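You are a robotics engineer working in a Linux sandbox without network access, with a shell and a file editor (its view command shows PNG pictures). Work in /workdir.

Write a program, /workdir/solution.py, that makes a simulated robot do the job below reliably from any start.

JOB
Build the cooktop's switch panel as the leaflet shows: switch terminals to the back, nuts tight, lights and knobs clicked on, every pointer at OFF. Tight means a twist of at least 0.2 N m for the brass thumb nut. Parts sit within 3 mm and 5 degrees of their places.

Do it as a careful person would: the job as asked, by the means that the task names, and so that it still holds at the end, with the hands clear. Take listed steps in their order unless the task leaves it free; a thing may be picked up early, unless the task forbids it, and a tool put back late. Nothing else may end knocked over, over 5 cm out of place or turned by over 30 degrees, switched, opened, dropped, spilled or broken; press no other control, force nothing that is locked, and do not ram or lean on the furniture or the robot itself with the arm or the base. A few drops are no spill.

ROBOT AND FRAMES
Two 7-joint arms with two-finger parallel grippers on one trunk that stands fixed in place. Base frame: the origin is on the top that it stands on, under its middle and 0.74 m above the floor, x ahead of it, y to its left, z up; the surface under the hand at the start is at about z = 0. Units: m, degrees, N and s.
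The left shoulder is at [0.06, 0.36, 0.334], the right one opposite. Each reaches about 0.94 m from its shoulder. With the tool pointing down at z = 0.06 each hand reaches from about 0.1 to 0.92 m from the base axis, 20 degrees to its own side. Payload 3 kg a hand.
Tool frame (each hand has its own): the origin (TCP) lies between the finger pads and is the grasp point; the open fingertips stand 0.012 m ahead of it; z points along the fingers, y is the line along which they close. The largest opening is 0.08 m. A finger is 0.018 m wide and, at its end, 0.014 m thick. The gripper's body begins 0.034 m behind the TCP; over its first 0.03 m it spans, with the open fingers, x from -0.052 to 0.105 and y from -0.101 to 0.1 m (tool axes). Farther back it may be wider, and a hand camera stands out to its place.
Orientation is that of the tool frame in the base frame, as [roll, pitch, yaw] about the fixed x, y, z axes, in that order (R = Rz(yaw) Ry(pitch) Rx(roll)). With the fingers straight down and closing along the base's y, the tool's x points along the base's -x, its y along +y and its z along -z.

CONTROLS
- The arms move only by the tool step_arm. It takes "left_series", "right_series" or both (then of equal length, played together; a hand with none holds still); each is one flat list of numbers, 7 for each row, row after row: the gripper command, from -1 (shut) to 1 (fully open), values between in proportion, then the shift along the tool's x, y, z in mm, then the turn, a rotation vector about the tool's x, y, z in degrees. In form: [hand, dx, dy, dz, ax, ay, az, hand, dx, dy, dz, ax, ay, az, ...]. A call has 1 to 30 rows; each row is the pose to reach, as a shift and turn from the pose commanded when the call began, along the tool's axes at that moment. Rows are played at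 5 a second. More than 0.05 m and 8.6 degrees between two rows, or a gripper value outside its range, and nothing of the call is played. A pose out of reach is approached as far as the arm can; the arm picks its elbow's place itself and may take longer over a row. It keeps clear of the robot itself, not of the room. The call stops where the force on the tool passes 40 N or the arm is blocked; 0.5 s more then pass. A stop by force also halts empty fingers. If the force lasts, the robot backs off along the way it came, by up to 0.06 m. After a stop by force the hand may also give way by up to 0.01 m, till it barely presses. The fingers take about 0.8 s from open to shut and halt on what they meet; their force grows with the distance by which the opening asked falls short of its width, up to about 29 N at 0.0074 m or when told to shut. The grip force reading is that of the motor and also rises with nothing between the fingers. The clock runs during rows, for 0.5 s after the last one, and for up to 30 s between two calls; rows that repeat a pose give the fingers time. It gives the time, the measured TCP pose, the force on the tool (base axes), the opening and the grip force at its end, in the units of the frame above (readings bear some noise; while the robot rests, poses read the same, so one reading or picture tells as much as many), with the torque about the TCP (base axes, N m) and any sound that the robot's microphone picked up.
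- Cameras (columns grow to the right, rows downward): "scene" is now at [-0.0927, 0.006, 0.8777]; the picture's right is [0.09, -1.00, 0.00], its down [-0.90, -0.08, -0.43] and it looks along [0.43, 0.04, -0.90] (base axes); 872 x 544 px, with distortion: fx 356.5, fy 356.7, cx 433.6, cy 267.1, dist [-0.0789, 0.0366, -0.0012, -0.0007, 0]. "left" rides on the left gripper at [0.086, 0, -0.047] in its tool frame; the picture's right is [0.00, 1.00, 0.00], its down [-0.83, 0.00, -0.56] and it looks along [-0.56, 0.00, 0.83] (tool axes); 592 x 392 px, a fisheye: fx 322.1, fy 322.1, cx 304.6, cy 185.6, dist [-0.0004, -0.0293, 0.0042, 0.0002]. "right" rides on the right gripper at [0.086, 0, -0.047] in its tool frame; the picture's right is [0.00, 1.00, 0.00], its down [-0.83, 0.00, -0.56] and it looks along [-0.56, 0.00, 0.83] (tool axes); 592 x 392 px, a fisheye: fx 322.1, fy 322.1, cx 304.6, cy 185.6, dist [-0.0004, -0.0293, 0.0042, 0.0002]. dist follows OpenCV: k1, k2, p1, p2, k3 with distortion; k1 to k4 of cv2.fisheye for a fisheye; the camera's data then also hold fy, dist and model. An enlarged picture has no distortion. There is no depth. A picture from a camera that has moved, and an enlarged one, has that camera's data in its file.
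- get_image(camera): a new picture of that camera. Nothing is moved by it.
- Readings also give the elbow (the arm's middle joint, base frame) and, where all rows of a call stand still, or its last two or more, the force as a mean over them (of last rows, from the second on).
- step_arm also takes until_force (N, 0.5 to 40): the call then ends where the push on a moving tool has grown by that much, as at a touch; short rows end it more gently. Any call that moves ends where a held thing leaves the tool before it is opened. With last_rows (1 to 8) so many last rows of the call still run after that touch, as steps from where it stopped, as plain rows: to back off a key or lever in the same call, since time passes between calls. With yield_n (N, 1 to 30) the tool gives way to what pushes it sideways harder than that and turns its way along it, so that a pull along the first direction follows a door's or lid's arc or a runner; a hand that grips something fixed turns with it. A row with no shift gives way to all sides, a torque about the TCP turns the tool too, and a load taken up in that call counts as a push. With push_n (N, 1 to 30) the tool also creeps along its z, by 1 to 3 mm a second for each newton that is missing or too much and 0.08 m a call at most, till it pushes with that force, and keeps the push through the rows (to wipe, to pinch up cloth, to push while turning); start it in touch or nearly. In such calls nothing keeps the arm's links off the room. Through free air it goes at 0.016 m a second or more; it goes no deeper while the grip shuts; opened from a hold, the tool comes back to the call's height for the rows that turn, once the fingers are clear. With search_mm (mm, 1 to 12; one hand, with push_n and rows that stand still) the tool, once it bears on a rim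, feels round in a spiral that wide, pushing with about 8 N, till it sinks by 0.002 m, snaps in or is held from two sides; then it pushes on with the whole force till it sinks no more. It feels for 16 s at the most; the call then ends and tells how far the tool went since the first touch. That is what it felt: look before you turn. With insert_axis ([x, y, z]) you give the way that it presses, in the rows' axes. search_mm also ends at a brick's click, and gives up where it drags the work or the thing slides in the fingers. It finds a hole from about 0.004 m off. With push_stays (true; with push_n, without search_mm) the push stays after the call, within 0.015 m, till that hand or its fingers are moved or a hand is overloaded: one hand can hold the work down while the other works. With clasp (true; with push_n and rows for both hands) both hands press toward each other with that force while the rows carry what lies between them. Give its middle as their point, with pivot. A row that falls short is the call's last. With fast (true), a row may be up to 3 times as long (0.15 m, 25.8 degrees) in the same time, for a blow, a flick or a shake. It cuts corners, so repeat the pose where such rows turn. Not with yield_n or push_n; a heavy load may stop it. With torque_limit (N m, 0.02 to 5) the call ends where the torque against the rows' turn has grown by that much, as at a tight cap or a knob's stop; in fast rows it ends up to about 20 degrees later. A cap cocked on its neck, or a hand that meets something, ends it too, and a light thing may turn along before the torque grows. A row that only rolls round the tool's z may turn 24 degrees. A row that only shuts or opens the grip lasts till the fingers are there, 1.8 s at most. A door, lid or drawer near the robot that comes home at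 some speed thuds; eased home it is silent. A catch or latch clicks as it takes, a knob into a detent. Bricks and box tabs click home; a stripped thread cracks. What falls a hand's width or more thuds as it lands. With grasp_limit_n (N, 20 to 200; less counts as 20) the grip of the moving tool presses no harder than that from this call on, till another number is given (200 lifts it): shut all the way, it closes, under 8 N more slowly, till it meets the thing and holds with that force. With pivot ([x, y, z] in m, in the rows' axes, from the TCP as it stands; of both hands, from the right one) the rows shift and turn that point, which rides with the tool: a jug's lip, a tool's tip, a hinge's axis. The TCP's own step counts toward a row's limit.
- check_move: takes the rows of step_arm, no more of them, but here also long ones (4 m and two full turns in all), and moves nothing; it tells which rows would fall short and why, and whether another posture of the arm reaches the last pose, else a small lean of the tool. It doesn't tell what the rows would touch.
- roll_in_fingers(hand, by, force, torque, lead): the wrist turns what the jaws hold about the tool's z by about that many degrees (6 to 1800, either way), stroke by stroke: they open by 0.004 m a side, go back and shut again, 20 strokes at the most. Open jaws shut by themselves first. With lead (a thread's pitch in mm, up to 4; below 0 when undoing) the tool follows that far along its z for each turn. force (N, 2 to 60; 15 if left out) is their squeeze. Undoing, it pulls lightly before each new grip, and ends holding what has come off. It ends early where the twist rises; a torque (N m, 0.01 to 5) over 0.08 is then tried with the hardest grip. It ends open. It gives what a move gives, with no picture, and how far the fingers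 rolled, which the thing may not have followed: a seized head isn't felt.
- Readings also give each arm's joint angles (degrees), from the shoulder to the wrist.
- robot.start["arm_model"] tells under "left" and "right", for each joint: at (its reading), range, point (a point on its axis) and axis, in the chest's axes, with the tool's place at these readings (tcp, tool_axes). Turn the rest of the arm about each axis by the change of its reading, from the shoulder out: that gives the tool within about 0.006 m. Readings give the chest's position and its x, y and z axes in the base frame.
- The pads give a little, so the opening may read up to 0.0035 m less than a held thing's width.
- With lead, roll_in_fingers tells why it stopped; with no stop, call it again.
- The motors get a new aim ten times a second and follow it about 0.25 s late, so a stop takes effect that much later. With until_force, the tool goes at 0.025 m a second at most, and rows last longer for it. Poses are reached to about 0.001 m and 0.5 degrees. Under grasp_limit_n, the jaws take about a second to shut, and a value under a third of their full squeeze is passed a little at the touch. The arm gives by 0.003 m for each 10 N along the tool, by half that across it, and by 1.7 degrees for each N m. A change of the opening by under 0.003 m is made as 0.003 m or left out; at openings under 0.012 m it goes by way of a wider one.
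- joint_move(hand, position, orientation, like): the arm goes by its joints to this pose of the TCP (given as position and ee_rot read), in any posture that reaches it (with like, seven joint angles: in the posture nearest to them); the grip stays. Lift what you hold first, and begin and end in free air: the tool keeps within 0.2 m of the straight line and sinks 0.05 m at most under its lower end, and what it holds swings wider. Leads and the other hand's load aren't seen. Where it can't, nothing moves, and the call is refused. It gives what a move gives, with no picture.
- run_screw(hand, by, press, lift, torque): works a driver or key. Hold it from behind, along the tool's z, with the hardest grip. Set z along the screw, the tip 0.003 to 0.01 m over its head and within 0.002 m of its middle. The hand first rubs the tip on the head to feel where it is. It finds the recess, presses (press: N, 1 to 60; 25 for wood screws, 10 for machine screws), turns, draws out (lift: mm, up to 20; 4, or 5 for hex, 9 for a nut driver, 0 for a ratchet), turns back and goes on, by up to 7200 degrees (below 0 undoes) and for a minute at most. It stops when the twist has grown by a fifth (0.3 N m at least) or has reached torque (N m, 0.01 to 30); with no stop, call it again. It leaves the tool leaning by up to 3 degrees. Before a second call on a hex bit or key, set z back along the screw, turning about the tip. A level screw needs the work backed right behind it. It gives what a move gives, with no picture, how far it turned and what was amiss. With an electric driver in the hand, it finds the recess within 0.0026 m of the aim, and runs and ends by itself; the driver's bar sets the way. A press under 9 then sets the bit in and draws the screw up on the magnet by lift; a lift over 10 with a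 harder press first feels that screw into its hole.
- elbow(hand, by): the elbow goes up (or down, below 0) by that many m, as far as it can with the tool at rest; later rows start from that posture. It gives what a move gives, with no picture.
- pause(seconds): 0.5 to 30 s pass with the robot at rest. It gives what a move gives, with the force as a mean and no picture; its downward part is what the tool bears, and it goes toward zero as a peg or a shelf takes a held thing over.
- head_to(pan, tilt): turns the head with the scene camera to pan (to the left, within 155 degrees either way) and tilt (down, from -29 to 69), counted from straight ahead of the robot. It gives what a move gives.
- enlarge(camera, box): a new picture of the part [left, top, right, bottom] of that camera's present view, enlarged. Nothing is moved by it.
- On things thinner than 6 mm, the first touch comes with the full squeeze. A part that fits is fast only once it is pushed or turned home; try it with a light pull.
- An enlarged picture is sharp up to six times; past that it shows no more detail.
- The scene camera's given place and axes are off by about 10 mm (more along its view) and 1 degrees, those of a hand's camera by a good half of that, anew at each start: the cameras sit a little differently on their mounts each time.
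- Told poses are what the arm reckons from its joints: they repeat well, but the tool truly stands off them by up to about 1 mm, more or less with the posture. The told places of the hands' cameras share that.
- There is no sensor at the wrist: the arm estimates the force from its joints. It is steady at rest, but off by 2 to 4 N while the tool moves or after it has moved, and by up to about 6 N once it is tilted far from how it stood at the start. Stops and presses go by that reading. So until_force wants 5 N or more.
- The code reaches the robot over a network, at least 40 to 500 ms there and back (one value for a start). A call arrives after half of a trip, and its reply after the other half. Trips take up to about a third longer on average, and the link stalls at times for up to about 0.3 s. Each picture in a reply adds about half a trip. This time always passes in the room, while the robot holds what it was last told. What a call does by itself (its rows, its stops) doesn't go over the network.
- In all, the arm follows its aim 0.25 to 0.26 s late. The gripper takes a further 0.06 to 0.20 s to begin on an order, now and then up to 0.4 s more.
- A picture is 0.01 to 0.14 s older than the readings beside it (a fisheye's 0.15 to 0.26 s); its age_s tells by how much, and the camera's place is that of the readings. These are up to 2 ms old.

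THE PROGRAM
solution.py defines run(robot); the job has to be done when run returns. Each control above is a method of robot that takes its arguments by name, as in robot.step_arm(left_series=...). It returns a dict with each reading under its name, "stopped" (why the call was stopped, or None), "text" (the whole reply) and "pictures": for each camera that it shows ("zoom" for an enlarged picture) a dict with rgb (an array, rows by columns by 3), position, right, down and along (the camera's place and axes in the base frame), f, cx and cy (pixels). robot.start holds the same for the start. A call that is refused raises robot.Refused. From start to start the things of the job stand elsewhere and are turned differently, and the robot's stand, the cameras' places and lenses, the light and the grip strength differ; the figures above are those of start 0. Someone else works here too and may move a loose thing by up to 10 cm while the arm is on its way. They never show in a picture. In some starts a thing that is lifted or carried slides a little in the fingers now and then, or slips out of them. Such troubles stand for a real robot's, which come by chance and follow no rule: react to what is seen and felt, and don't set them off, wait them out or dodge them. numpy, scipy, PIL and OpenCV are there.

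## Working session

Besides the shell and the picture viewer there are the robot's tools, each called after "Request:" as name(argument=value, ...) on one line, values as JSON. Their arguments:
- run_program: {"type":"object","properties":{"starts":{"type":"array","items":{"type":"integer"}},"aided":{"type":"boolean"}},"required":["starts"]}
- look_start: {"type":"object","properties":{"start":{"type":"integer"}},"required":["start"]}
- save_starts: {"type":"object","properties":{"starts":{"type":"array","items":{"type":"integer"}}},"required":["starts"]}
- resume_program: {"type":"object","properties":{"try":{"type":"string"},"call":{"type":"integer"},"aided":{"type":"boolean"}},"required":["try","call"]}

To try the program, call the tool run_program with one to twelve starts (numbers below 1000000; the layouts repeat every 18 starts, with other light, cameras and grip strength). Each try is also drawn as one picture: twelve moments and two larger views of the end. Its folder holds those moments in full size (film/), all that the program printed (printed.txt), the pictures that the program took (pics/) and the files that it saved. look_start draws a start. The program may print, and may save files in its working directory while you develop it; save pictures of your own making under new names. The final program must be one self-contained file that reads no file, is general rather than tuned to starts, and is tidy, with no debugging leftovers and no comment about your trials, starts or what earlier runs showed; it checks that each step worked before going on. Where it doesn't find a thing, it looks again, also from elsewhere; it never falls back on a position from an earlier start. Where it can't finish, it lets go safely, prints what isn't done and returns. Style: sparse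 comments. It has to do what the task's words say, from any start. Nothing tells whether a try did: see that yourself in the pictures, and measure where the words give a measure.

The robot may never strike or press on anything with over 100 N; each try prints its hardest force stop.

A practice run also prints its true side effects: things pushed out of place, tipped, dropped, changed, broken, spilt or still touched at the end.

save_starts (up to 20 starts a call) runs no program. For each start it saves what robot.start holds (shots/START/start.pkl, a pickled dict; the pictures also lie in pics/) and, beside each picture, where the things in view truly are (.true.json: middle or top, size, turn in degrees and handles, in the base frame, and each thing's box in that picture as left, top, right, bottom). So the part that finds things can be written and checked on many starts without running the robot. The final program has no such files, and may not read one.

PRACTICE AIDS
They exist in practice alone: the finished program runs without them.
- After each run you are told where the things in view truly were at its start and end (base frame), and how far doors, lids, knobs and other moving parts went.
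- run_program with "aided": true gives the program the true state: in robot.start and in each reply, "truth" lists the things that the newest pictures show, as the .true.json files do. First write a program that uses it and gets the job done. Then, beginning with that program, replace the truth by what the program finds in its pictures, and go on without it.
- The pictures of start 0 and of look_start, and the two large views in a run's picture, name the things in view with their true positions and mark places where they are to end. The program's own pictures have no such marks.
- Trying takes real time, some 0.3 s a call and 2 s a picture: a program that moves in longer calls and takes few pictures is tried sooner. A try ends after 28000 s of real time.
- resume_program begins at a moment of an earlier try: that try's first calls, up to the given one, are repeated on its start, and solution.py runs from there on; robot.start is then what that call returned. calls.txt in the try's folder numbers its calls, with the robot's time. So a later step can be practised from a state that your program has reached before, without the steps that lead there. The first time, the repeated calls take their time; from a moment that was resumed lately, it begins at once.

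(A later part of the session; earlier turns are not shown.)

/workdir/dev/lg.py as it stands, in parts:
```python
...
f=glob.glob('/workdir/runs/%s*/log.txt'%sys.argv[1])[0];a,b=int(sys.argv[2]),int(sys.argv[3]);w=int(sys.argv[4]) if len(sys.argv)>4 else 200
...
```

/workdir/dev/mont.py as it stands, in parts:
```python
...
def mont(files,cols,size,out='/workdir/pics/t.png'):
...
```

```bash
cd /workdir; cat dev/job.py dev/wrap.py; cat dev/lg.py dev/show.py dev/t_plan.py
```

```text
from sight import *


# ---------------------------------------------------------------- assembly

class Step:
    """A part's seat in the panel's frame.

    Heights over the seat: rise, where the part is still clear; stop, where the hand lets go, within slack.
    """

    def __init__(self, name, kind, seat, rise, stop, slack):
        self.name, self.kind, self.seat = name, kind, shift(*seat)
        self.rise, self.stop, self.slack = rise, stop, slack

    def __str__(self):
        return f"the {self.name} at {self.seat[1, 3]:+.0f} mm"


STEPS = ([Step(f"{colour} switch", SWITCH, (0, y, 15.1), 14, 0, 2) for colour, y in zip(["brown", "white"] * 2, SEATS)]
         + [Step("plate", PLATE, (0, 0, 41.7), 29, 0, 1.5)]
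         + [Step("nut", NUT, (0, y, 44.7), 17, 6, 2.5) for y in POSTS]
         + [Step(f"{colour} light", LIGHT, (17, y, 44.7), 18, 8.5, 2) for colour, y in LAMPS.items()]
         + [Step("ring", RING, (0, y, 44.7), 26, 0, 1.3) for y in SEATS]
         + [Step("knob", KNOB, (0, y, 54), 17, 1.3, 3) for y in SEATS])
TORQUE = 0.33


class Load:
    """A part in a hand; held is its pose in the tool's frame."""

    def __init__(self, arm, part, grasp):
        self.arm, self.part, self.grasp, self.held = arm, part, grasp, inv(grasp.pose)
        self.gap = self.staging = None
        self.failures = 0

    def __enter__(self):
        self.before = self.arm.body
        self.arm.bear(carry(self.held, self.part.kind.cloud[::5]))

    def __exit__(self, *_):
        self.arm.body = self.before


class Job(Sight):
    def __init__(self, robot):
        super().__init__(robot)
        self.load = self.last_seen = None

    # Choosing

    def way_to_seat(self, load, step, cloud):
        seat = self.panels.get(load.arm.side, self.panel.pose) @ step.seat @ shift(z=step.stop)
        ways = []
        with load:
            for yaw in range(0, 360, 15 if load.part.kind is LYING_LIGHT else 30) if step.kind.symmetric else [0]:
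                tool = seat @ turn("z", yaw) @ inv(load.held @ load.part.kind.body)
                ways.append(self.way_to(load.arm, tool, load.grasp.width + 7, cloud, step.rise - step.stop))
        return cheapest(ways)

    def pickups(self, part, fitting, bound=lambda: np.inf):
        cloud = self.cloud(part)
        for grasp in part.kind.grasps:
            for arm in self.arms if grasp.fits >= fitting and grasp.cost < bound() else ():
                way = self.way_to(arm, part.pose @ grasp.pose, grasp.opening, cloud)
                if way:
                    way.cost += grasp.cost
                    yield Load(arm, part, grasp), way

    def direct(self, parts, step):
        """The easiest way to take one of the parts straight to its seat: cost, load and way to it."""
        best, seats = (np.inf, None, None), {}
        for part in parts:
            for load, way in self.pickups(part, True, lambda: best[0]):
                if way.cost < best[0]:
                    key = (load.arm, part.kind, None if part.kind.symmetric else load.grasp)
                    if key not in seats:
                        seats[key] = self.way_to_seat(load, step, self.cloud(part))
                    if seats[key] and way.cost + seats[key].cost < best[0]:
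                        best = (way.cost + seats[key].cost, load, way)
        return best

    def free_places(self, part):
        """Poses for a part on the open bench, the handiest first."""
        spots = carry(self.panel.pose, area((-200, 200), (-500, 400), 0, 50))
        room = cKDTree(self.cloud(part)[:, :2]).query(spots[:, :2])[0] - norm(part.kind.half)
        reach = np.array([norm(spots[:, :2] - arm.shoulder[:2], axis=1) for arm in self.arms])
        cost = (0.2 * norm(spots[:, :2] - part.spot, axis=1) + 0.2 * norm(spots[:, :2] - self.panel.spot, axis=1)
                + abs(reach - 470).min(0) + 2 * np.maximum(100 - room, 0))
        usable = (room > 30) & (reach.min(0) > 220) & (norm(spots, axis=1) > 200)
        yaws = range(0, 360, 45) if leeway(part.kind, 1, 1)[5] else [0]
        return [[shift(*spots[i]) @ turn("z", yaw) for yaw in yaws] for i in np.argsort(cost) if usable[i]]

    def way_to_bench(self, load, pose):
        with load:
            return self.way_to(load.arm, pose @ inv(load.held), load.grasp.width + 7, self.cloud(load.part))

    def indirect(self, parts, step):
        """As direct, but by way of a free place on the bench where the part can be grasped anew."""
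        best = (np.inf, None, None)
        for part in parts:
            pickups = []
            for load, way in self.pickups(part, False, lambda: min([w.cost for _, w in pickups] + [200]) + 25):
                pickups.append((load, way))
            pickups = sorted(pickups, key=lambda pickup: pickup[1].cost)[:6]
            start, tried = part.pose, 0
            for poses in self.free_places(part)[:25] if pickups else ():
                for pose in poses:
                    part.pose = pose
                    onward = self.direct([part], step)[0]
                    part.pose = start
                    for load, way in pickups:
                        down = way.cost + onward < best[0] and self.way_to_bench(load, pose)
                        if down and way.cost + onward + down.cost < best[0]:
                            best, load.staging = (way.cost + onward + down.cost, load, way), pose
                tried += best[1] is not None
                if tried > 1:
                    return best
        return best

    # Handling

    def pick(self, load, way):
        arm, part, grasp = load.arm, load.part, load.grasp
        self.prepare(arm, part)
        self.enter(way)
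        if arm.opening < 80:
            self.grip(arm, 80)
        name, expected = part.name, part.pose
        radius = 130 if part.kind is PLATE else 80
        if part not in self.note(self.look(arm, expected[:3, 3], (radius, radius, 15)), part.spot, radius + 40):
            self.parts, self.last_seen = [p for p in self.parts if p is not part], part.spot
            raise Trouble(f"the {name} is not where it was")
        poses = [shift(*(part.pose - expected)[:3, 3]) @ pose for pose in way.poses]
        poses = [pose_of(pose[:3, 3] + (part.pose @ grasp.pose - poses[-1])[:3, 3], (part.pose @ grasp.pose)[:3, :3])
                 for pose in poses]
        if (part.name != name or max(apart(expected, part.pose)) > 15
                or not self.hand_clear(poses, grasp.opening, self.cloud(part)) or not self.reachable(arm, poses[1:])):
            self.barred.append(way)
            raise Trouble(f"the {name} lies otherwise than thought")
        self.grip(arm, grasp.opening)
        self.retreat = poses[1::-1]
        if not (self.glide(arm, poses[1]) and self.glide(arm, poses[2], speed=25, until_force=10)):
            self.barred.append(way)
            raise Trouble(f"the hand did not get down to the {name}")
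        self.grip(arm, 0)
        if abs(arm.gap + 1 - grasp.width) > 2.5:
            self.grip(arm, grasp.opening)
            raise Trouble(f"the fingers missed the {name}")
        load.held[[0, 2], 3] = (inv(arm.pose) @ part.pose)[[0, 2], 3]
        self.load, load.gap = load, arm.gap
        view = self.see_load()
        pose, load.support = view.fit(part.kind, part.pose, (3, 1, 2, 1, 2, 1), arm.pose @ shift(z=8.4))
        load.seen = inv(arm.pose) @ pose
        self.report(locals())
        self.parts.remove(part)
        if part.kind is PLATE and part.pose[2, 3] > 8:
            self.parts.append(Part(REST, shift(z=-16) @ part.pose, fixed=True))
        load.__enter__()
        self.glide(arm, *poses[1::-1], speed=80)
        self.feel()

    def feel(self):
        load = self.load
        if abs(load.arm.gap - load.gap) > 3:
            raise Trouble(f"the {load.part.name} slipped out of the fingers")

    def see_load(self):
        arm, kind = self.load.arm, self.load.part.kind
        radius = min(norm(kind.half) + 12, 110)
        middle = carry(arm.pose @ self.load.held, (*kind.middle, kind.height / 2))
        return self.look(arm, middle, (radius, radius, min(radius, 30)))

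    def check_load(self):
        """Measures how the part has slid in the fingers since the last look; gives distance and angle."""
        self.feel()
        load, tool, view = self.load, self.load.arm.pose, self.see_load()
        pads = tool @ shift(z=8.4)
        fits = [view.fit(load.part.kind, tool @ load.seen, freedom, pads)
                for freedom in ((1, 0.6, 1, 0, 0, 0), (6, 0.6, 10, 0, 0, 0), (6, 0.6, 10, 0, 20, 0))]
        pose, support = fits[np.argmax([support - 0.06 * i for i, (_, support) in enumerate(fits)])]
        slide = twist(untwist(inv(tool) @ pose @ inv(load.seen)) * [1, 0, 1, 1, 1, 1])
        self.report(locals())
        if support < 0.6 * load.support:
            load.failures += 2
            raise Trouble(f"the {load.part.name} sits askew in the fingers")
        moved = apart(load.held, slide @ load.held)
        if max(moved) > 0.8:
            load.held, load.seen = slide @ load.held, slide @ load.seen
        return moved

    def report(self, a): pass

    def release(self, part):
        """Opens the hand and draws it back; the part stays as given."""
        arm = self.load.arm
        self.grip(arm, self.load.grasp.width + 8)
        arm.bear([])
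        self.load = None
        self.parts.append(part)
        self.withdraw(arm)

    def withdraw(self, arm):
        """Back the way the hand came, up to where it can travel."""
        if self.retreat:
            self.glide(arm, shift(z=max(self.retreat[0][2, 3] - arm.aim[2, 3], 0)) @ arm.aim, self.retreat[1], speed=100)
        self.retreat = None

    def set_down(self):
        load = self.load
        places = itertools.chain([] if load.staging is None else [load.staging], *self.free_places(load.part))
        pose, way = next(((p, w) for p in places for w in [self.way_to_bench(load, p)] if w), (None, None))
        if not way:
            raise Trouble(f"there is no room to put the {load.part.name} down")
        self.enter(way)
        with contextlib.suppress(Trouble):
            self.check_load()
        self.feel()
        self.retreat = way.poses[1::-1]
        tool = pose @ inv(load.held)
        self.glide(load.arm, shift(z=25) @ tool)
        self.glide(load.arm, shift(z=-0.5) @ tool, speed=20, until_force=5)
        self.feel()
        load.part.pose = pose
        self.release(load.part)

    def lower(self, step, goal):
        """Feeds the part in, feeling for the seat if it stops short."""
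        load, arm = self.load, self.load.arm

        def short():
            return (arm.pose @ load.held)[2, 3] - goal[2, 3] > step.slack

        tool = goal @ inv(load.held)
        if not self.glide(arm, shift(z=step.rise - step.stop) @ tool, speed=60):
            raise Trouble(f"the hand did not get over the seat of {step}")
        self.glide(arm, shift(z=0 if step.kind is LIGHT else -1.5) @ tool, speed=12, until_force=6)
        if short() and max(self.check_load()) > 2.5 and short():
            raise Trouble(f"{step} slid on its way in")
        for _ in range(2):
            if short():
                self.press(arm, 8, search_mm=4, insert_axis=(-arm.aim[2, :3]).tolist())
                self.feel()
        if short():
            raise Trouble(f"{step} did not go in")

    def twist_home(self, arm):
        """Turns a seated nut on by small steps; gives the highest torque that it took."""
        if self.reachable(arm, between(arm.aim, arm.aim @ turn("z", -32), 4)):
            self.glide(arm, arm.aim @ turn("z", -32))
        idle = self.wrench(arm, 4)
        self.grip(arm, 0)
        torques = [0]
        while len(torques) < 11 and max(torques) < TORQUE:
            torques.append(self.wrench(arm, 2.5) - idle)
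        self.grip(arm, 38)
        return max(torques)

    def tighten(self, step, seat):
        """Runs the nut down the stud and makes it tight."""
        load, arm = self.load, self.load.arm
        slid = (arm.pose @ load.held - arm.pose @ inv(load.grasp.pose))[2, 3]
        if abs(slid) > 1.5:
            self.grip(arm, 36)
            self.glide(arm, shift(z=slid) @ arm.aim, speed=15, until_force=6)
        for _ in range(8):
            reply = self.call("roll_in_fingers", hand=arm.side, by=1800, lead=1, torque=0.15)
            arm.aim, arm.opening = arm.pose, arm.gap
            height = (arm.pose @ inv(load.grasp.pose) - seat)[2, 3]
            if reply["stopped"] and height > 2.5:
                self.call("roll_in_fingers", hand=arm.side, by=-120, lead=-1, force=30)
                arm.aim = arm.pose
            elif (reply["stopped"] or height < -1) and self.twist_home(arm) > 0.8 * TORQUE:
                return
            if height < -1:
                self.glide(arm, shift(z=2) @ arm.aim)
        raise Trouble(f"{step} did not get tight")

    def push_home(self, arm):
        self.press(arm, 30, rows=10)
        if not self.snapped:
            self.glide(arm, shift(z=-4) @ arm.aim, speed=5, until_force=8)
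            self.glide(arm, shift(z=-12) @ arm.aim, speed=5, until_force=34)

    def press_light(self, part, step):
        cloud = self.cloud(part)
        way = cheapest(self.way_to(arm, self.panels[arm.side] @ step.seat @ turn("z", yaw) @ shift(z=22.5) @ DOWN, 0, cloud, 16)
                       for arm in self.arms if arm.side in self.panels for yaw in ANY_YAW)
        if not way:
            raise Trouble(f"no hand gets to {step}")
        self.enter(way)
        self.grip(way.arm, 0)
        self.retreat = way.poses[1::-1]
        self.glide(way.arm, way.poses[1])
        self.glide(way.arm, way.poses[2], speed=15, until_force=5)
        self.push_home(way.arm)
        self.withdraw(way.arm)
        return way.arm

    def mount(self, step):
        load, arm = self.load, self.load.arm
        way = self.way_to_seat(load, step, self.cloud())
        load.failures += 1
        if not way:
            raise Trouble(f"the {arm.side} arm does not get to the seat of {step}")
        self.enter(way)
        aimed = way.poses[-1] @ load.held
        if self.check_load()[1] > 3:
            raise Trouble(f"{step} has turned in the fingers")
        self.retreat, self.snapped = way.poses[1::-1], False
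        self.lower(step, aimed)
        if step.kind is NUT:
            self.tighten(step, self.panels[arm.side] @ step.seat)
        if step.kind is KNOB:
            self.push_home(arm)
        part = Part(step.kind, self.panel.pose @ step.seat, load.part.colour, fixed=True)
        self.release(part)
        if step.kind is LIGHT:
            arm = self.press_light(part, step)
        if step.kind in (LIGHT, KNOB) and not self.snapped:
            print("NO SNAP")
        self.confirm(arm, part, step)

    def confirm(self, arm, part, step):
        seat = self.panels[arm.side] @ step.seat
        self.grip(arm, 80)
        radius = min(norm(part.kind.half) + 12, 130)
        screens = [s for p in self.parts if p is not part and p.fixed and p.kind is not PANEL for s in p.solids]
        view = self.look(arm, carry(seat, (0, 0, part.kind.height / 2)), (radius, radius, 20))
        view.screens += [s for s in screens if s.top > s.low and s.cloud()[:, 2].max() > seat[2, 3] + 5]
        pose, support = view.fit(part.kind, seat, leeway(part.kind, 2.5, 5))
        self.report(locals())

    def recover(self):
        """Gets the hand clear after a mishap, and puts down a part that will not go in."""
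        load = self.load
        arm = load.arm if load else min(self.arms, key=lambda arm: arm.pose[2, 3])
        if load and abs(arm.gap - load.gap) > 3:
            self.load, self.last_seen = None, arm.pose[:2, 3]
            arm.bear([])
        self.withdraw(arm)
        

    def take(self, step):
        parts = [part for part in self.parts if part.name == step.name and not part.fixed]
        if not parts:
            if not self.search(step.name, self.last_seen):
                raise LookupError(f"no {step.name} was found")
            return
        _, load, way = self.direct(parts, step)
        if not load:
            _, load, way = self.indirect(parts, step)
        if not load:
            self.barred = []
            raise Trouble(f"no way was found to take a {step.name}")
        self.pick(load, way)

    def do(self, step):
        self.barred = []
        for _ in range(20):
            try:
                if not self.load:
                    self.take(step)
                elif self.load.staging is not None or self.load.failures > 2:
                    self.set_down()
                else:
                    return self.mount(step)
            except Trouble as trouble:
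                print(f"Trying again: {trouble}.")
                with contextlib.suppress(Trouble):
                    self.recover()
        raise LookupError(f"{step} could not be fitted")

    def begin(self):
        self.retreat = None
        unseen = self.orient()
        self.sweep(unseen[unseen[:, 0] > 90], lambda: all(self.count(name) >= count for name, count in NEEDED.items()), 8)
import sys,pickle,time,os,glob,traceback;sys.path.insert(0,'/workdir/dev')
import job,parts
from job import *
from tru import from_truth
np.set_printoptions(precision=2,suppress=True,linewidth=220)
KINDS={n:k for n,k in vars(parts).items() if isinstance(k,Kind)}
def save(j,path):
    class P(pickle.Pickler):
        def persistent_id(s,o):
            if o is getattr(j,'robot',P): return 'robot'
            if isinstance(o,Kind): return next(n for n,k in KINDS.items() if k is o)
            if isinstance(o,View): o.__dict__.pop('colours',None)
    P(open(path,'wb')).dump(vars(j) if isinstance(j,Job) else j)
def load(path,robot=0):
    class U(pickle.Unpickler):
        def persistent_load(s,i): return robot if i=='robot' else KINDS[i]
    return U(open(path,'rb')).load()
class Dev(Job):
    n=0;clock=0;truth=None;k=0;troubles=0
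    def log(s,*a): print('[%d %.0fs]'%(s.n,s.clock),*a,file=open('log.txt','a'))
    def call(s,control,**a):
        t=time.time();s.n+=1
        try: r=super().call(control,**a)
        except Trouble as e:
            s.n-=isinstance(e,Refusal);s.log('REFUSED' if isinstance(e,Refusal) else 'DROP',e,a.get('position') and np.array(a['position'])*1000,a.get('like') and np.round(a['like']),[x.pose[:3,3] for x in s.arms]);raise
        s.clock=r.get('clock',s.clock);s.truth=r.get('truth',s.truth)
        arm=next((x for x in s.arms if a.get('hand')==x.side or x.side+'_series' in a),None)
        o={k:v for k,v in a.items() if 'series' not in k and k not in('position','orientation','like','hand')}
        if arm and control!='check_move':
            s.log(control,arm.side[0],o or '',arm.pose[:3,3].round(1),'gap %.1f'%arm.gap,'F',np.array(r[arm.side+'_ft_force']),'Tz',arm.torque[2],(r['stopped'] or '')[:110].replace('the force on the tool changed by as much as was asked','TOUCH').split('; the comm')[0],
                  *[l for l in r['text'].split('\n') if 'heard' in l or 'slid' in l],'J%s'%arm.joints.round() if control=='joint_move' else '')
        elif control=='check_move':
            if 'fall short' in r['text']: s.log(control,r['text'][:300])
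        else: s.log(control,o)
        if control in('roll_in_fingers',) or 'search_mm' in a: s.log('   TEXT',[l for l in r['text'].split('\n') if not l.startswith(('left_','right_','chest','head','clock'))])
        return r
    def true(s,kind,pose):
        if not s.truth: return ''
        T=[t for t in s.truth if kind.name in t['name']]
        if not T: return ''
        mid=carry(pose,(*kind.middle,(kind.cloud[:,2].min()+kind.height)/2))
        t=min(T,key=lambda t:norm(np.array(t['centre'])*1000-mid))
        return 'true-est %s yaw %.1f'%((np.array(t['centre'])*1000-mid).round(1),(t['yaw']+90-heading(pose[:3,0])+180)%360-180)
    def say(s,*a): s.log('##',*a)
    def dump(s,tag,d):
        s.k+=1
        d={k:v for k,v in d.items() if k!='self'};v=d.get('view')
        if v is not None:
            import copy;v=d['view']=copy.copy(v);v.__dict__.pop('colours',None);v.smooth=None
        d['truth']=s.truth;save(d,'%s_%04d.pkl'%(tag,s.n))
    def report(s,d):
        if 'load' in d:
            a=s.load.arm.pose@shift(z=8.4);k=s.load.part.kind;ref=s.load.arm.pose@(s.load.seen if 'fits' in d else s.load.held)
            s.say('LOAD' if 'fits' in d else 'GRASPED',s.load.part.name,*['%.2f %s'%(su,untwist(inv(a)@p@inv(ref)@a)[[0,1,2,4]].round(1)) for p,su in d.get('fits',[(d['pose'],s.load.support)])],s.true(k,s.load.arm.pose@s.load.held))
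            s.dump('load',{k:d[k] for k in('load','view','pose')})
        else:
            s.say('SEATED',d['part'].name,'%.2f'%d['support'],untwist(inv(d['seat'])@d['pose']),s.true(d['part'].kind,d['seat']));s.dump('seat',d)
    def pick(s,load,way):
        s.say('PICK',load.part.name,load.part.kind is LYING_LIGHT,load.arm.side,load.part.spot,'cost %.0f'%way.cost,'staging',None if load.staging is None else load.staging[:2,3])
        return super().pick(load,way)
    def note(s,view,centre,radius):
        r=super().note(view,centre,radius)
        s.say('NOTE',*['| %s %s %.0f sc%.2f %s'%(p.name,p.pose[:3,3].round(),heading(p.pose[:3,0]),p.score,s.true(p.kind,p.pose) if view.screens and norm(p.spot-centre[:2])<25 else '') for p in r]);return r
    def prepare(s,arm,part=None):
        new=arm.side not in s.panels;super().prepare(arm,part)
        if new: s.say('CAL',arm.side,s.errors[arm.side],untwist(s.panels[arm.side]))
    def recover(s):
        s.troubles+=1
        if s.troubles>14: raise LookupError('too many troubles')
        s.say('RECOVER',sys.exc_info()[1]);return super().recover()
    def search(s,name,last):
        s.say('SEARCH',name,last);s.checkpoint(s.index,'lost%d'%s.n);r=super().search(name,last);return r
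    def sweep(s,spots,enough,views): return super().sweep(spots,enough,min(views,6))
    def checkpoint(s,i,tag=None):
        s.call('pause',seconds=0.5);s.index=i;save(s,'state_%s.pkl'%(tag or '%02d'%i));s.say('CHECKPOINT',i,'call',s.n,time.strftime('%H:%M:%S'))
def main(robot,state=None,last=17):
    j=Dev(robot)
    if state:
        vars(j).update(load(state,robot))
        for a in j.arms: a.read(robot.start)
    else: j.begin();j.checkpoint(0)
    try:
        for i in range(j.index,last):
            j.do(STEPS[i]);j.checkpoint(i+1)
    except Exception as e: j.say(traceback.format_exc());print('FAILED',repr(e))
    print('done at',j.clock)
import sys,glob,re
# lg.py RUN FROM TO [width]: log lines of these calls, compact
f=glob.glob('/workdir/runs/%s*/log.txt'%sys.argv[1])[0];a,b=int(sys.argv[2]),int(sys.argv[3]);w=int(sys.argv[4]) if len(sys.argv)>4 else 200
for l in open(f):
    m=re.match(r'\[(\d+) ',l)
    if m and a<=int(m[1])<=b and 'enlarge' not in l:
        l=re.sub(r'\s+',' ',l).replace('[ ','[').replace('. ',' ').replace('.]',']').replace("'",'').replace('step_arm','st').replace('joint_move','jm').replace('until_force','uf')
        l=re.sub(r'insert_axis: \[[^]]*\]','',l);l=re.sub(r'stopped in row \d+ \(\w+ hand\): ','',l)
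        if 'jm' in l: l=re.sub(r'F \[.*Tz \S+','',l)
        print(l[:w])
import sys;sys.path.insert(0,'/workdir/dev')
from wrap import *
from ov import *
def get(f):
    d=load(f);v=d['view'];v.smooth=cv2.GaussianBlur(v.rgb.astype(np.float32),(0,0),0.9);return d,v
if __name__=='__main__':
    ims=[]
    for f in sorted(sum([glob.glob('/workdir/runs/%s*/%s.pkl'%(sys.argv[1],p)) for p in sys.argv[4:]],[])):
        d,v=get(f)
        if 'load' in f: ims.append(overlay(v,[(d['load'].part.kind,d['pose'])],f[-13:-4]))
        else: ims.append(overlay(v,[(d['part'].kind,d['pose'])],f[-13:-4]))
    mont(ims,int(sys.argv[2]),int(sys.argv[3]))
import sys,pickle,time,glob;sys.path.insert(0,'/workdir/dev')
from job import *
from tru import layout,from_truth
import multiprocessing as mp
PAN=pickle.load(open('/workdir/dev/panels.pkl','rb'))
class R:
    def __init__(s,n): s.start=pickle.load(open('/workdir/shots/%d/start.pkl'%n,'rb'))
def world(s):
    j=Job(R(s));L=layout(s)
    for f in glob.glob('/workdir/runs/02[78]*start%d/survey.pkl'%s):
        T={}
        for p,t in pickle.load(open(f,'rb'))[0]:
            for x in t: T[x['name'],tuple(x['centre'])]=x
        L+=[p for p in from_truth(T.values()) if all(norm(p.spot-q.spot)>10 for q in L)]
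    pl=[p for p in L if p.kind is PLATE][0]
    pan,leaf=PAN[s][:2] if s in PAN else (shift(304,pl.spot[1]-15),shift(565,pl.spot[1]-15))
    j.panel=Part(PANEL,pan,fixed=True);j.parts=L+[j.panel];j.furnish(pan,leaf)
    j.parts+=[Part(HOLDER,shift(z=-20)@shift(*p.pose[:3,3])@shift(0,-22),fixed=True) for p in L if p.kind is LIGHT]
    for a in j.arms: a.joints=PARKED.copy();a.pose=a.aim=a.tool(PARKED);a.parked=True;j.panels[a.side]=pan
    return j
def one(s):
    j=world(s);out=[];t0=time.time()
    for st in STEPS:
        P=[p for p in j.parts if p.name==st.name and not p.fixed];t=time.time()
        if not P: out.append('(no %s)'%st.name);continue
        c,load,way=j.direct(P,st);tag=''
        if not load:
            c,load,way=j.indirect(P,st);tag='*'
        if not load: out.append('FAIL:%s@%s(%.0fs)'%(st.name,[p.spot.round().tolist() for p in P],time.time()-t));continue
        out.append('%s%s%s%.0f%s'%(st.kind.name[:2],tag,load.arm.side[0].upper(),c,'(%.0fs)'%(time.time()-t)*(time.time()-t>6)))
        a=load.arm;a.parked=False;j.other(a).parked=True;j.other(a).joints=PARKED.copy()
        j.parts.remove(load.part)
        if st.kind is PLATE: j.parts.append(Part(REST,shift(z=-16)@load.part.pose,fixed=True))
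        j.parts.append(Part(st.kind,j.panel.pose@st.seat,load.part.colour,fixed=True))
        if st.kind is LIGHT:
            p=j.parts[-1];w=cheapest(j.way_to(arm,j.panel.pose@st.seat@turn('z',y)@shift(z=22.5)@DOWN,0,j.cloud(p),16) for arm in j.arms for y in ANY_YAW)
            if not w: out.append('NOPRESS')
    print(s,'y%.0f'%j.panel.spot[1],' '.join(out),'%.0fs'%(time.time()-t0),flush=True)
if __name__=='__main__':
    mp.Pool(2).map(one,[int(a) for a in sys.argv[1:]] or range(18),1)
```

View /workdir/start0/pics/000_scene.png

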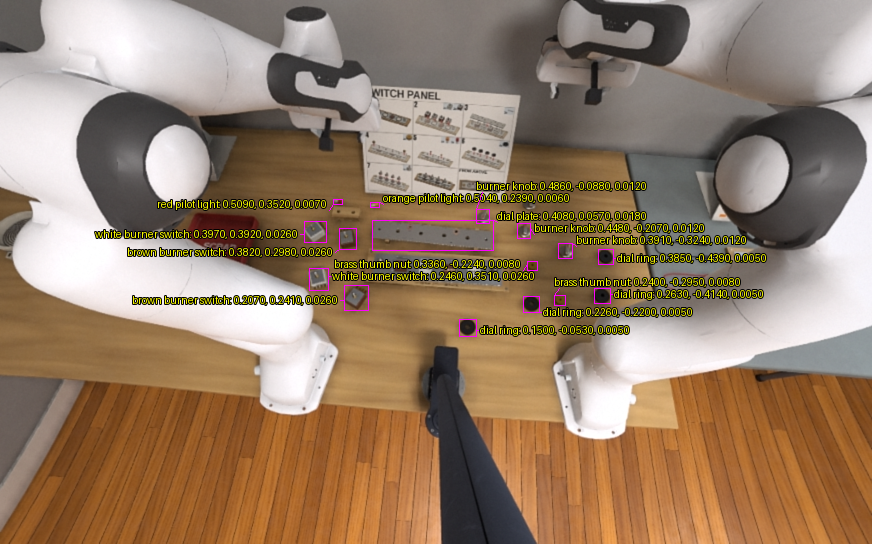

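```bash
cd /workdir; ls runs | tail -20; ls runs/032_start1 | head -50; nproc; cat solution.py; cat dev/tru.py dev/ov.py dev/mont.py dev/last.sh
```

```text
027_start0
027_start1
027_start2
028_start10
028_start13
028_start15
028_start3
028_start4
028_start5
028_start7
028_start8
028_start9
029_start0
030_start1
030_start3
031_start3
032_start1
032_start2
032_start4
032_start6
calls.txt
film
film.png
load_0063.pkl
load_0074.pkl
load_0088.pkl
load_0092.pkl
load_0108.pkl
load_0112.pkl
load_0117.pkl
load_0133.pkl
load_0137.pkl
load_0165.pkl
load_0170.pkl
load_0187.pkl
load_0191.pkl
load_0219.pkl
load_0227.pkl
load_0230.pkl
load_0268.pkl
load_0272.pkl
load_0322.pkl
load_0326.pkl
load_0341.pkl
load_0346.pkl
load_0377.pkl
load_0383.pkl
load_0410.pkl
load_0414.pkl
load_0417.pkl
load_0421.pkl
load_0424.pkl
load_0439.pkl
load_0443.pkl
load_0446.pkl
load_0461.pkl
load_0465.pkl
load_0468.pkl
load_0489.pkl
load_0493.pkl
load_0512.pkl
load_0517.pkl
load_0534.pkl
load_0539.pkl
load_0556.pkl
load_0560.pkl
load_0577.pkl
log.txt
pics
printed.txt
2
import sys; sys.path.insert(0,'/workdir/dev')
import wrap
def run(robot): wrap.main(robot)
from parts import *
import json,glob
def from_truth(things):
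    out=[]
    for t in things:
        c=np.array(t['centre'])*1000;n=t['name'];Y=turn('z',t['yaw']+90);F=shift(c[0],c[1],0)@Y
        if 'switch' in n: out.append(Part(SWITCH,F@shift(-4.5,0,max(0,c[2]-26)),n.split()[0]))
        elif 'plate' in n: out.append(Part(PLATE,F@shift(z=c[2]-2)))
        elif 'nut' in n: out.append(Part(NUT,F))
        elif 'ring' in n: out.append(Part(RING,F))
        elif 'knob' in n: out.append(Part(KNOB,F))
        elif 'light' in n:
            if c[2]>12: out.append(Part(LIGHT,F@shift(z=c[2]+1.75),n.split()[0]))
            else: out.append(Part(LYING_LIGHT,F@turn('z',90)@shift(-7),n.split()[0]))
    return out
def layout(s):
    T={}
    for f in glob.glob('/workdir/shots/%d/pics/*.true.json'%s):
        for t in json.load(open(f))['things']: T[t['name'],tuple(t['centre'])]=t
    return from_truth(T.values())
from view import *
from mont import mont
import pickle
np.set_printoptions(precision=2,suppress=True,linewidth=200)
def overlay(v,items,text=''):
    im=v.rgb[...,::-1].copy()
    for kind,pose in items:
        for u in v.outline(kind,pose)[1]: cv2.circle(im,tuple((u*16).astype(int)),20,(0,255,0),-1,16,4)
    cv2.putText(im,text,(4,24),0,.8,(255,0,255),2);return im
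def patches(v,kind,pose):
    out=[]
    for l in kind.looks:
        k=Kind('',kind.solids,[(l[0],1,l[2])]);out.append(v.likeness(k,np.array([[*pose[:2,3],heading(pose[:3,0])]]),pose[2,3])[0])
    return np.array(out)
import sys,cv2,numpy as np,glob,os
def mont(files,cols,size,out='/workdir/pics/t.png'):
    ims=[]
    for f in files:
        im=cv2.imread(f) if isinstance(f,str) else f
        s=size/max(im.shape[:2]);im=cv2.resize(im,None,fx=s,fy=s,interpolation=cv2.INTER_AREA)
        if isinstance(f,str): cv2.putText(im,os.path.basename(f)[:-4],(4,16),0,.55,(0,255,0),1)
        ims.append(im)
    H=max(i.shape[0] for i in ims)
    ims=[cv2.copyMakeBorder(i,0,H-i.shape[0],0,size-i.shape[1],0) for i in ims]
    while len(ims)%cols: ims.append(np.zeros_like(ims[0]))
    cv2.imwrite(out,np.vstack([np.hstack(ims[i:i+cols]) for i in range(0,len(ims),cols)]))
if __name__=='__main__':
    d=glob.glob('/workdir/runs/%s*'%sys.argv[1])[0]
    fs=[]
    for n in sys.argv[4:]: fs+=sorted(glob.glob(d+'/'+n+'.png'))
    mont(fs,int(sys.argv[2]),int(sys.argv[3]))
#!/bin/bash
ls -d /workdir/runs/* | sort -V | tail -${1:-1}
```

```bash
cd /workdir; grep -H -B4 -A1 "DROP" runs/03*/log.txt | sed 's/runs\///; s/\/log.txt//' | sed -E 's/ +/ /g' | cut -c1-210; grep -h "left the tool" runs/030_start1/log.txt | cut -c1-250
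```

```text
032_start1-[577 1325s] enlarge {'camera': 'right', 'box': [72, 72, 499, 392]}
032_start1-[577 1325s] ## GRASPED knob 0.72 [-0.5 -0.4 0. 0.2] true-est [-0.6 -1. 0.1] yaw -0.2
032_start1-[578 1328s] step_arm r [ 458.1 -105.1 102.8] gap 9.5 F [ 1.6 0.1 -0.7] Tz 0.0 
032_start1-[579 1330s] joint_move r [489.2 -25.4 196.8] gap 9.5 F [ 0.5 1.5 -0.7] Tz -0.05 J[ 32. 7. 6. 136. -1. 27. -31.]
032_start1:[580 1330s] DROP a part slipped out of the fingers [304.05 36.8 117.3 ] [ 56. 10. 2. 144. -1. 26. -121.] [array([198. , 876.7, 518.3]), array([420.9, 8.3, 164.6])]
032_start1-[580 1330s] ## RECOVER a part slipped out of the fingers
--
032_start2-[76 176s] step_arm l [ 402.9 -227.9 23.7] gap 39.5 F [ 2.3 -1.1 -1.1] Tz -0.05 
032_start2-[77 176s] enlarge {'camera': 'left', 'box': [62, 160, 486, 392]}
032_start2-[77 176s] ## GRASPED brown switch 0.51 [ 0.2 -0.6 -1. -0. ] true-est [ 0.7 -0.1 0.5] yaw -0.5
032_start2-[78 179s] step_arm l [ 403.1 -227.7 103.3] gap 39.5 F [ 0.3 0.1 -1.9] Tz 0.02 
032_start2:[79 179s] DROP a part slipped out of the fingers [ 415.37 -319.03 334.06] [ 61. 35. 2. 71. 2. 63. -68.] [array([ 415.5, -277.9, 199.6]), array([ 185.2, -895.1, 466.7])]
032_start2-[79 179s] ## RECOVER a part slipped out of the fingers
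--
032_start2-[228 452s] enlarge {'camera': 'right', 'box': [183, 139, 470, 392]}
032_start2-[228 452s] ## LOAD nut 0.21 [ 0.9 0.5 -0. -0. ] 0.78 [-0. -0.1 6. -0. ] 0.89 [ 1.9 -0.2 4.8 3.1] true-est [-1.2 -1.3 -5.4] yaw -44.9
032_start2-[228 452s] ## RECOVER the nut at +152 mm has turned in the fingers
032_start2-[229 457s] step_arm r [ 234.9 -605.6 104.9] gap 23.9 F [ 3.2 -1.2 0.4] Tz -0.09 
032_start2:[230 457s] DROP a part slipped out of the fingers [ 304.98 -312.63 114.35] [ -65. 13. 86. 157. 146. -23. -158.] [array([198.2, 876.4, 518.1]), array([ 306.2, -316.1, 115.3])]
032_start2-[230 457s] ## RECOVER a part slipped out of the fingers
[155 282s] joint_move l  [516.  227.6 151.8] gap 0.0 F [-0.6 -0.4  2.8] stopped (left hand): the held thing left the tool heard: thud J[ 31.   4. -19. 150. -54.  10.  70.]
```

```bash
cd /workdir; python dev/lg.py 032_start1 574 660 190 | head -60; tail -5 runs/032_start1/calls.txt; ls runs/032_start1/pics | tail -20
```

```text
[574 1322s] st r [457.8 -104.9 53.7] gap 26.2 F [1.7 0.3 1.2] Tz 0.04 
[575 1324s] st r {uf: 10} [457.7 -104.9 23.2] gap 26.2 F [2 1.8 0.8] Tz 0.1 
[576 1325s] st r [457.7 -105 23.3] gap 9.5 F [2.1 1.7 0.7] Tz 0.09 
[577 1325s] ## GRASPED knob 0.72 [-0.5 -0.4 0 0.2] true-est [-0.6 -1 0.1] yaw -0.2 
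[578 1328s] st r [458.1 -105.1 102.8] gap 9.5 F [1.6 0.1 -0.7] Tz 0.0 
[579 1330s] jm r [489.2 -25.4 196.8] gap 9.5  J[32 7 6 136 -1 27 -31] 
[580 1330s] DROP a part slipped out of the fingers [304.05 36.8 117.3 ] [56 10 2 144 -1 26 -121] [array([198 , 876.7, 518.3]), array([420.9, 8.3, 164.6])] 
[580 1330s] ## RECOVER a part slipped out of the fingers 
[581 1335s] st r [459.1 -104.8 104 ] gap 0.0 F [0.6 0.8 -0.9] Tz 0.05 
[581 1335s] ## SEARCH knob [420.9 8.3] 
[582 1336s] pause {seconds: 0.5} 
[582 1336s] ## CHECKPOINT 16 call 582 02:30:13 
[583 1339s] jm r [437.5 50.8 236.8] gap 0.0  J[50 13 -3 114 -1 62 -8] 
[584 1339s] ## NOTE 
[585 1342s] jm r [394 -91.9 236 ] gap 0.0  J[34 -8 4 141 4 56 16] 
[586 1342s] ## NOTE 
[587 1346s] jm r [200.7 -385.3 545.4] gap 0.0  J[-10 -62 -0 132 -0 120 0] 
[588 1349s] jm l [200.8 384.4 545.2] gap 79.6  J[-10 -62 0 132 0 120 0] 
[594 1349s] ## NOTE 
[594 1349s] ## NOTE 
[594 1349s] ## NOTE 
[594 1349s] ## NOTE 
[594 1349s] ## NOTE 
[594 1349s] ## NOTE 
[595 1365s] jm r [199.3 -876.1 518.5] gap 0.0  J[-74 -12 -1 108 0 72 0] 
[596 1368s] jm l [185.9 536.6 236 ] gap 79.6  J[-6 -81 -56 171 -47 91 62] 
[597 1368s] ## NOTE 
[598 1373s] jm l [197.9 875.9 518.3] gap 79.6  J[-75 -12 0 108 -0 72 0] 
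[599 1375s] jm r [290.4 -489.9 207.6] gap 0.0  J[-25 -20 0 158 -6 72 -8] 
[600 1375s] ## NOTE 
[601 1380s] jm r [198.7 -876.2 517.9] gap 0.0  J[-74 -12 -1 108 -0 72 0] 
[602 1382s] jm l [-67.7 597.7 207.4] gap 79.6  J[-120 -18 2 156 2 72 1] 
[603 1382s] ## NOTE 
[604 1388s] jm l [393.2 438.2 206.5] gap 79.6  J[-24 -11 4 150 18 65 24] 
[605 1390s] jm l [363.2 127.9 207.1] gap 79.6  J[24 -8 5 147 26 61 35] 
[606 1392s] jm l [82.7 -60.6 207.7] gap 79.6  J[72 -4 6 144 35 57 46] 
[607 1392s] ## NOTE 
[608 1396s] jm l [147 -105.3 255.9] gap 79.6  J[48 -2 26 132 20 61 27] 
[609 1398s] jm l [81.6 -81 195.2] gap 79.6  J[21 7 64 134 1 60 21] 
[609 1398s] REFUSED jm was refused: it found no way there; nothing moved [21.98 -85.66 236.35] [-8 17 104 136 -19 60 16] [array([81.6, -81 , 195.2]), array([198.4, -876.3, 517.9])] 
[610 1399s] jm l [48.8 -79.9 202.3] gap 79.6  J[7 11 84 135 -8 60 18] 
[610 1399s] REFUSED jm was refused: it found no way there; nothing moved [21.98 -85.66 236.35] [-8 17 104 136 -19 60 16] [array([48.8, -79.9, 202.3]), array([198.4, -876.3, 517.8])] 
[610 1399s] REFUSED jm was refused: it found no way there; nothing moved [34.46 -81.65 215.35] [-1 14 94 136 -13 60 17] [array([48.8, -79.9, 202.3]), array([198.4, -876.3, 517.8])] 
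[610 1399s] REFUSED jm was refused: it found no way there; nothing moved [21.98 -85.66 236.35] [-8 17 104 136 -19 60 16] [array([48.8, -79.9, 202.3]), array([198.4, -876.3, 517.8])] 
[610 1399s] REFUSED jm was refused: it found no way there; nothing moved [34.46 -81.65 215.35] [-1 14 94 136 -13 60 17] [array([48.8, -79.9, 202.3]), array([198.4, -876.3, 517.8])] 
[611 1402s] jm l [41.5 -81.6 207.8] gap 79.6  J[4 12 88 135 -10 60 17] 
[611 1402s] REFUSED jm was refused: it found no way there; nothing moved [34.46 -81.65 215.35] [-1 14 94 136 -13 60 17] [array([41.5, -81.6, 207.8]), array([198.5, -876.3, 517.9])] 
[611 1402s] REFUSED jm was refused: it found no way there; nothing moved [37.91 -81.37 211.26] [2 13 91 136 -11 60 17] [array([41.5, -81.6, 207.8]), array([198.5, -876.3, 517.9])] 
[611 1402s] REFUSED jm was refused: it found no way there; nothing moved [21.98 -85.66 236.35] [-8 17 104 136 -19 60 16] [array([41.5, -81.6, 207.8]), array([198.5, -876.3, 517.9])] 
[611 1402s] REFUSED jm was refused: it found no way there; nothing moved [30.99 -82.77 219.39] [-2 15 96 136 -14 60 17] [array([41.5, -81.6, 207.8]), array([198.5, -876.3, 517.9])] 
[611 1402s] REFUSED jm was refused: it found no way there; nothing moved [36.1 -81.87 213.01] [1 13 92 136 -12 60 17] [array([41.5, -81.6, 207.8]), array([198.5, -876.3, 517.9])] 
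[611 1402s] REFUSED jm was refused: it found no way there; nothing moved [38.79 -81.58 210.36] [3 13 90 135 -11 60 17] [array([41.5, -81.6, 207.8]), array([198.5, -876.3, 517.9])] 
[612 1406s] jm l [569.4 295.5 302.3] gap 79.6  J[-35 0 44 121 -5 66 9] 
[613 1409s] jm l [506.8 656.3 403.9] gap 79.6  J[-52 -6 19 114 -3 69 5] 
[614 1411s] jm l [200.4 875.5 517.9] gap 79.6  J[-74 -12 -1 108 -0 72 0] 
[615 1413s] jm r [408.4 -596.7 377.1] gap 0.0  J[-35 -25 0 138 -0 66 -4] 
[616 1416s] jm r [334.2 -335 236.1] gap 0.0  J[3 -37 3 166 1 60 -9] 
[617 1416s] ## NOTE 
[618 1420s] jm r [665.4 -350.8 236.2] gap 0.0  J[-2 21 2 103 1 66 8] 
[619 1420s] ## NOTE 
624 1429.7 s enlarge
625 1432.8 s joint_move
626 1433.0 s enlarge
627 1438.5 s joint_move
628 1438.8 s enlarge
672_zoom.json
672_zoom.png
675_zoom.json
675_zoom.png
678_zoom.json
678_zoom.png
683_zoom.json
683_zoom.png
704_zoom.json
704_zoom.png
706_zoom.json
706_zoom.png
709_zoom.json
709_zoom.png
711_zoom.json
711_zoom.png
713_zoom.json
713_zoom.png
715_zoom.json
715_zoom.png
```

```bash
cd /workdir; python - <<'E'
import sys,glob;sys.path.insert(0,'dev')
from mont import mont
fs=sorted(glob.glob('runs/032_start1/pics/6[789]*_zoom.png'))
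print([f[-12:-9] for f in sorted(glob.glob('runs/032_start1/pics/6*.png'))])
mont(fs[:6],3,440)
E
python dev/lg.py 030_start1 148 156 200; grep -n "LOAD" runs/032*/log.txt | awk '{print}' | sed 's/runs\/032_//; s/\/log.txt//; s/true-est.*//' | sed -E 's/ +/ /g' | awk -F'[][]' '{split($4,a," "); split($6,b," "); if (sqrt(b[1]^2+b[3]^2)>1.5) print}' | cut -c1-150
```

```text
['602', '608', '613', '620', '624', '630', '634', '641', '645', '652', '659', '661', '664', '665', '666', '667', '668', '669', '672', '675', '678', '683']
[149 263s] ## LOAD white switch 0.72 [0.58 -0.97 6.65 0.01 0.56 0.59] true-est [-1.6 0.2 -6.4] yaw 0.0 
[150 266s] st l [303.3 35.3 52.9] gap 38.9 F [-0.6 0.3 1.3] 
[151 268s] st l {uf: 6} [303.7 36 45.2] gap 38.9 F [-1.3 -0.7 3.2] TOUCH 
[152 273s] st l {push_n: 8, search_mm: 4, } [304.9 36.3 45.2] gap 38.9 F [-1.5 -1.5 2.1] it sank and bears again, or is held from two sides 
[152 273s] TEXT ["left joints allow a turn about the tools z of: [310.0, -110.0]", the left tool went since the first touch: [0.0011, 0.0011, 0.0], it sank and bears again, or is held from two sides; 
[153 277s] st l {push_n: 8, search_mm: 4, } [303.9 36.4 45.4] gap 38.9 F [-0.8 -2 1.8] it sank and bears again, or is held from two sides 
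[153 277s] TEXT ["left joints allow a turn about the tools z of: [310.0, -110.0]", the left tool went since the first touch: [-0.001, 0.0002, 0.0004], it sank and bears again, or is held from two side
[153 277s] ## RECOVER the white switch at -99 mm did not go in 
[154 279s] st l [302.4 35.9 117.9] gap 38.9 F [-0.8 0.7 -0.5] 
[155 282s] jm l [516 227.6 151.8] gap 0.0 F [-0.6 -0.4 2.8] stopped (left hand): the held thing left the tool heard: thud J[31 4 -19 150 -54 10 70] 
[156 284s] jm l [573.9 431.5 249 ] gap 0.0 F [-0.1 -0.3 2.2] J[16 -2 -34 142 -91 -1 82] 
start1:100:[74 162s] ## LOAD brown switch 0.28 [-2.1 0.7 3.4 -0. ] 0.61 [-0.5 0.9 7.8 -0. ] 0.65 [-1.1 0.8 8.6 3.7] 
start1:142:[112 219s] ## LOAD white switch 0.48 [0.3 0.5 0.2 0. ] 0.61 [2.1 0.2 1.7 0. ] 0.71 [ 1.2 0.4 1.4 -5.6] 
start1:302:[230 433s] ## LOAD nut 0.85 [-1.5 0.6 0. -0. ] 0.86 [-1.6 0.6 0.1 -0. ] 0.86 [-1.6 0.6 0.1 -0. ] 
start1:503:[414 1035s] ## LOAD ring 0.77 [ 1.6 -0.1 -1.2 0. ] 0.77 [ 1.6 -0.1 -1.2 0. ] 0.36 [ 1.2 -0.8 2.3 -23.2] 
start1:512:[421 1048s] ## LOAD ring 0.79 [-2. -1.7 1.8 -0. ] 0.79 [-2. -1.7 1.8 -0. ] 0.47 [ -1. -1.6 5. -12.6] 
start1:516:[424 1054s] ## LOAD ring 0.57 [-2.3 -1.3 0.7 -0. ] 0.57 [-2.3 -1.3 0.7 -0. ] 0.55 [-2.5 -1.4 0.8 -0.3] 
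start1:675:[560 1300s] ## LOAD knob 0.77 [-0.8 -0.2 2.9 -0. ] 0.78 [-0.9 -0.2 3. -0. ] 0.77 [-0.8 -0.2 2.9 0.9] 
start2:158:[113 255s] ## LOAD brown switch 0.59 [0.3 0.6 2.1 0. ] 0.48 [3.1 0.5 1.5 0. ] 0.70 [ 1.3 0.6 2.4 -3. ] 
start2:185:[137 300s] ## LOAD white switch 0.70 [-2.1 0.1 1.6 0. ] 0.70 [-2.1 0.1 1.6 0. ] 0.69 [-2.2 0.1 1.7 -0.3] 
start2:267:[205 416s] ## LOAD plate 0.79 [-4.2 0. 1.8 -0. ] 0.80 [-4.5 0. 1.7 -0. ] 0.81 [-4.7 -0. 1.8 -0.2] 
start2:294:[228 452s] ## LOAD nut 0.21 [ 0.9 0.5 -0. -0. ] 0.78 [-0. -0.1 6. -0. ] 0.89 [ 1.9 -0.2 4.8 3.1] 
start2:367:[290 674s] ## LOAD nut 0.51 [-0.1 0.4 0.2 0. ] 0.44 [2.7 0.2 1.5 0. ] 0.44 [ 7.9 -0. -5.3 -12.9] 
start4:139:[121 234s] ## LOAD brown switch 0.76 [-1.6 -0.4 0.4 0. ] 0.76 [-1.6 -0.4 0.4 0. ] 0.75 [-1.6 -0.4 0.4 -0.4] 
start4:265:[218 408s] ## LOAD nut 0.66 [ 2.3 -0.4 -1.1 0. ] 0.66 [ 2.6 -0.4 -1.3 0. ] 0.92 [-0.6 -0.3 0.3 -4. ] 
start6:150:[130 201s] ## LOAD white switch 0.71 [0.7 0.2 0.1 0. ] 0.59 [ 2.8 0.3 -1.5 0. ] 0.62 [ 2.3 0.3 -1.4 -0.9] 
start6:312:[269 702s] ## LOAD red light 0.63 [ 1.3 -0.2 -0.2 0. ] 0.63 [ 3.7 -0.2 -1.4 0. ] 0.66 [ 2.9 -0.2 -1.1 2.8] 
start6:368:[313 770s] ## LOAD orange light 0.99 [-2.5 0.4 1.6 -0. ] 0.98 [-3.2 0.4 2.2 -0. ] 0.91 [ 0.3 0.4 0.2 16.9] 
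start6:389:[333 795s] ## LOAD orange light 0.65 [-0.2 0.9 0. 0. ] 0.64 [-4.2 0.8 2.5 0. ] 0.86 [-3.2 0.8 0.9 -8.8] 
start6:468:[378 874s] ## LOAD ring 0.56 [-1.3 -0.2 0.9 0. ] 0.56 [-1.3 -0.2 0.9 0. ] 0.57 [ 1.5 -0.1 -1. 1.5] 
start6:555:[405 930s] ## LOAD ring 0.76 [-1.6 -0. 0.9 -0. ] 0.76 [-1.6 -0. 0.9 -0. ] 0.77 [-1.8 -0. 1.1 -0.3] 
```

View /workdir/pics/t.png

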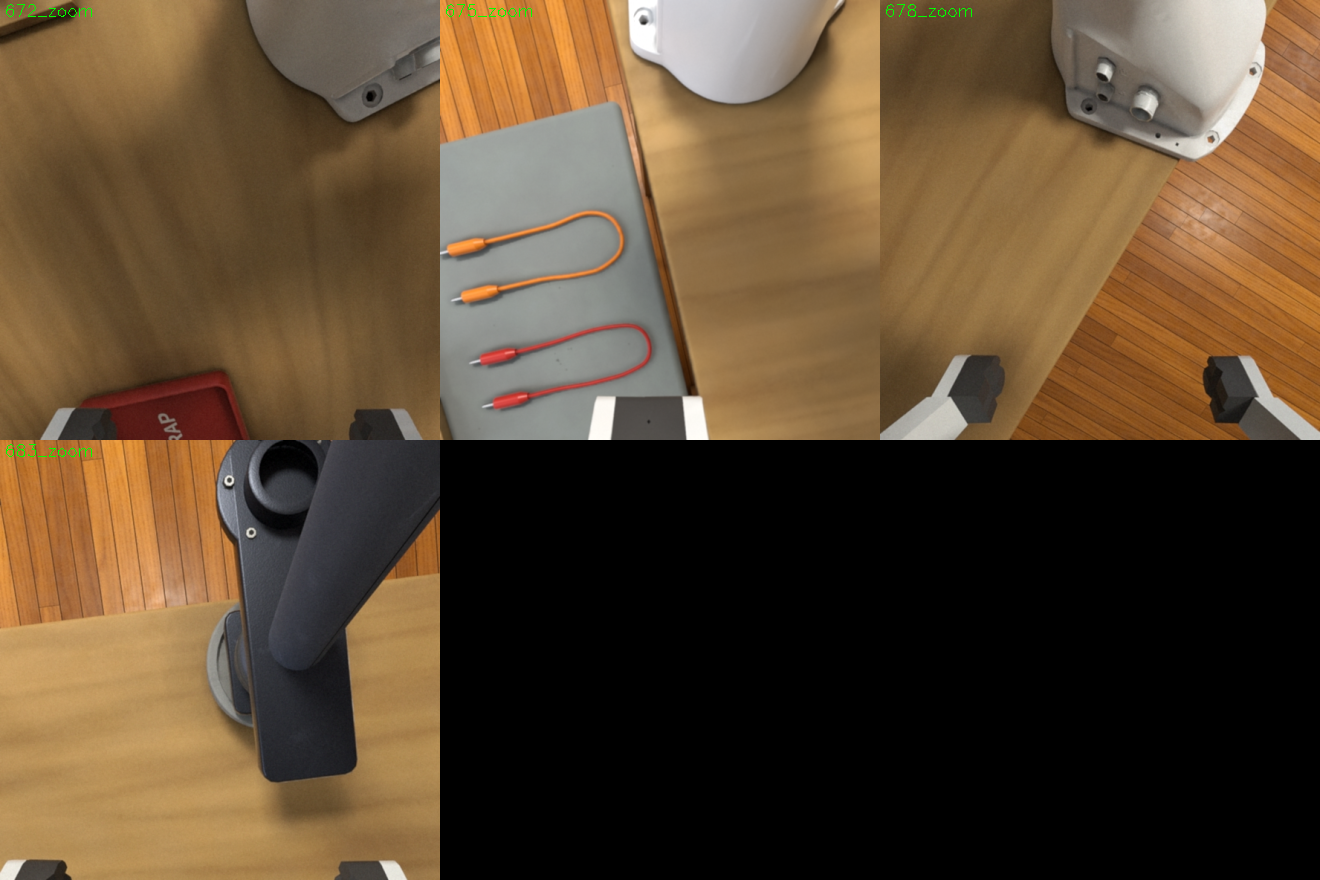

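```bash
cd /workdir; python - <<'E'
import sys,glob;sys.path.insert(0,'dev')
from mont import mont
mont(['runs/032_start1/pics/%d_zoom.png'%n for n in (659,661)],2,560)
E
sed -n 1,400p runs/032_start1/printed.txt | tail -20 | cut -c1-200
```

```text
Trying again: joint_move was refused: it found no way there; nothing moved.
Trying again: the left arm does not get to the seat of the brown switch at +99 mm.
Trying again: the left arm does not get to the seat of the brown switch at +99 mm.
Trying again: the white switch at +33 mm has turned in the fingers.
Trying again: joint_move was refused: it found no way there; nothing moved.
Trying again: the left arm would fall short.
Trying again: the left arm would fall short.
Trying again: the white switch lies otherwise than thought.
Trying again: the ring at +99 mm slid on its way in.
Trying again: a part slipped out of the fingers.
A look failed: joint_move was refused: it found no way there; nothing moved.
FAILED LookupError('no knob was found')
done at 1438.5
```

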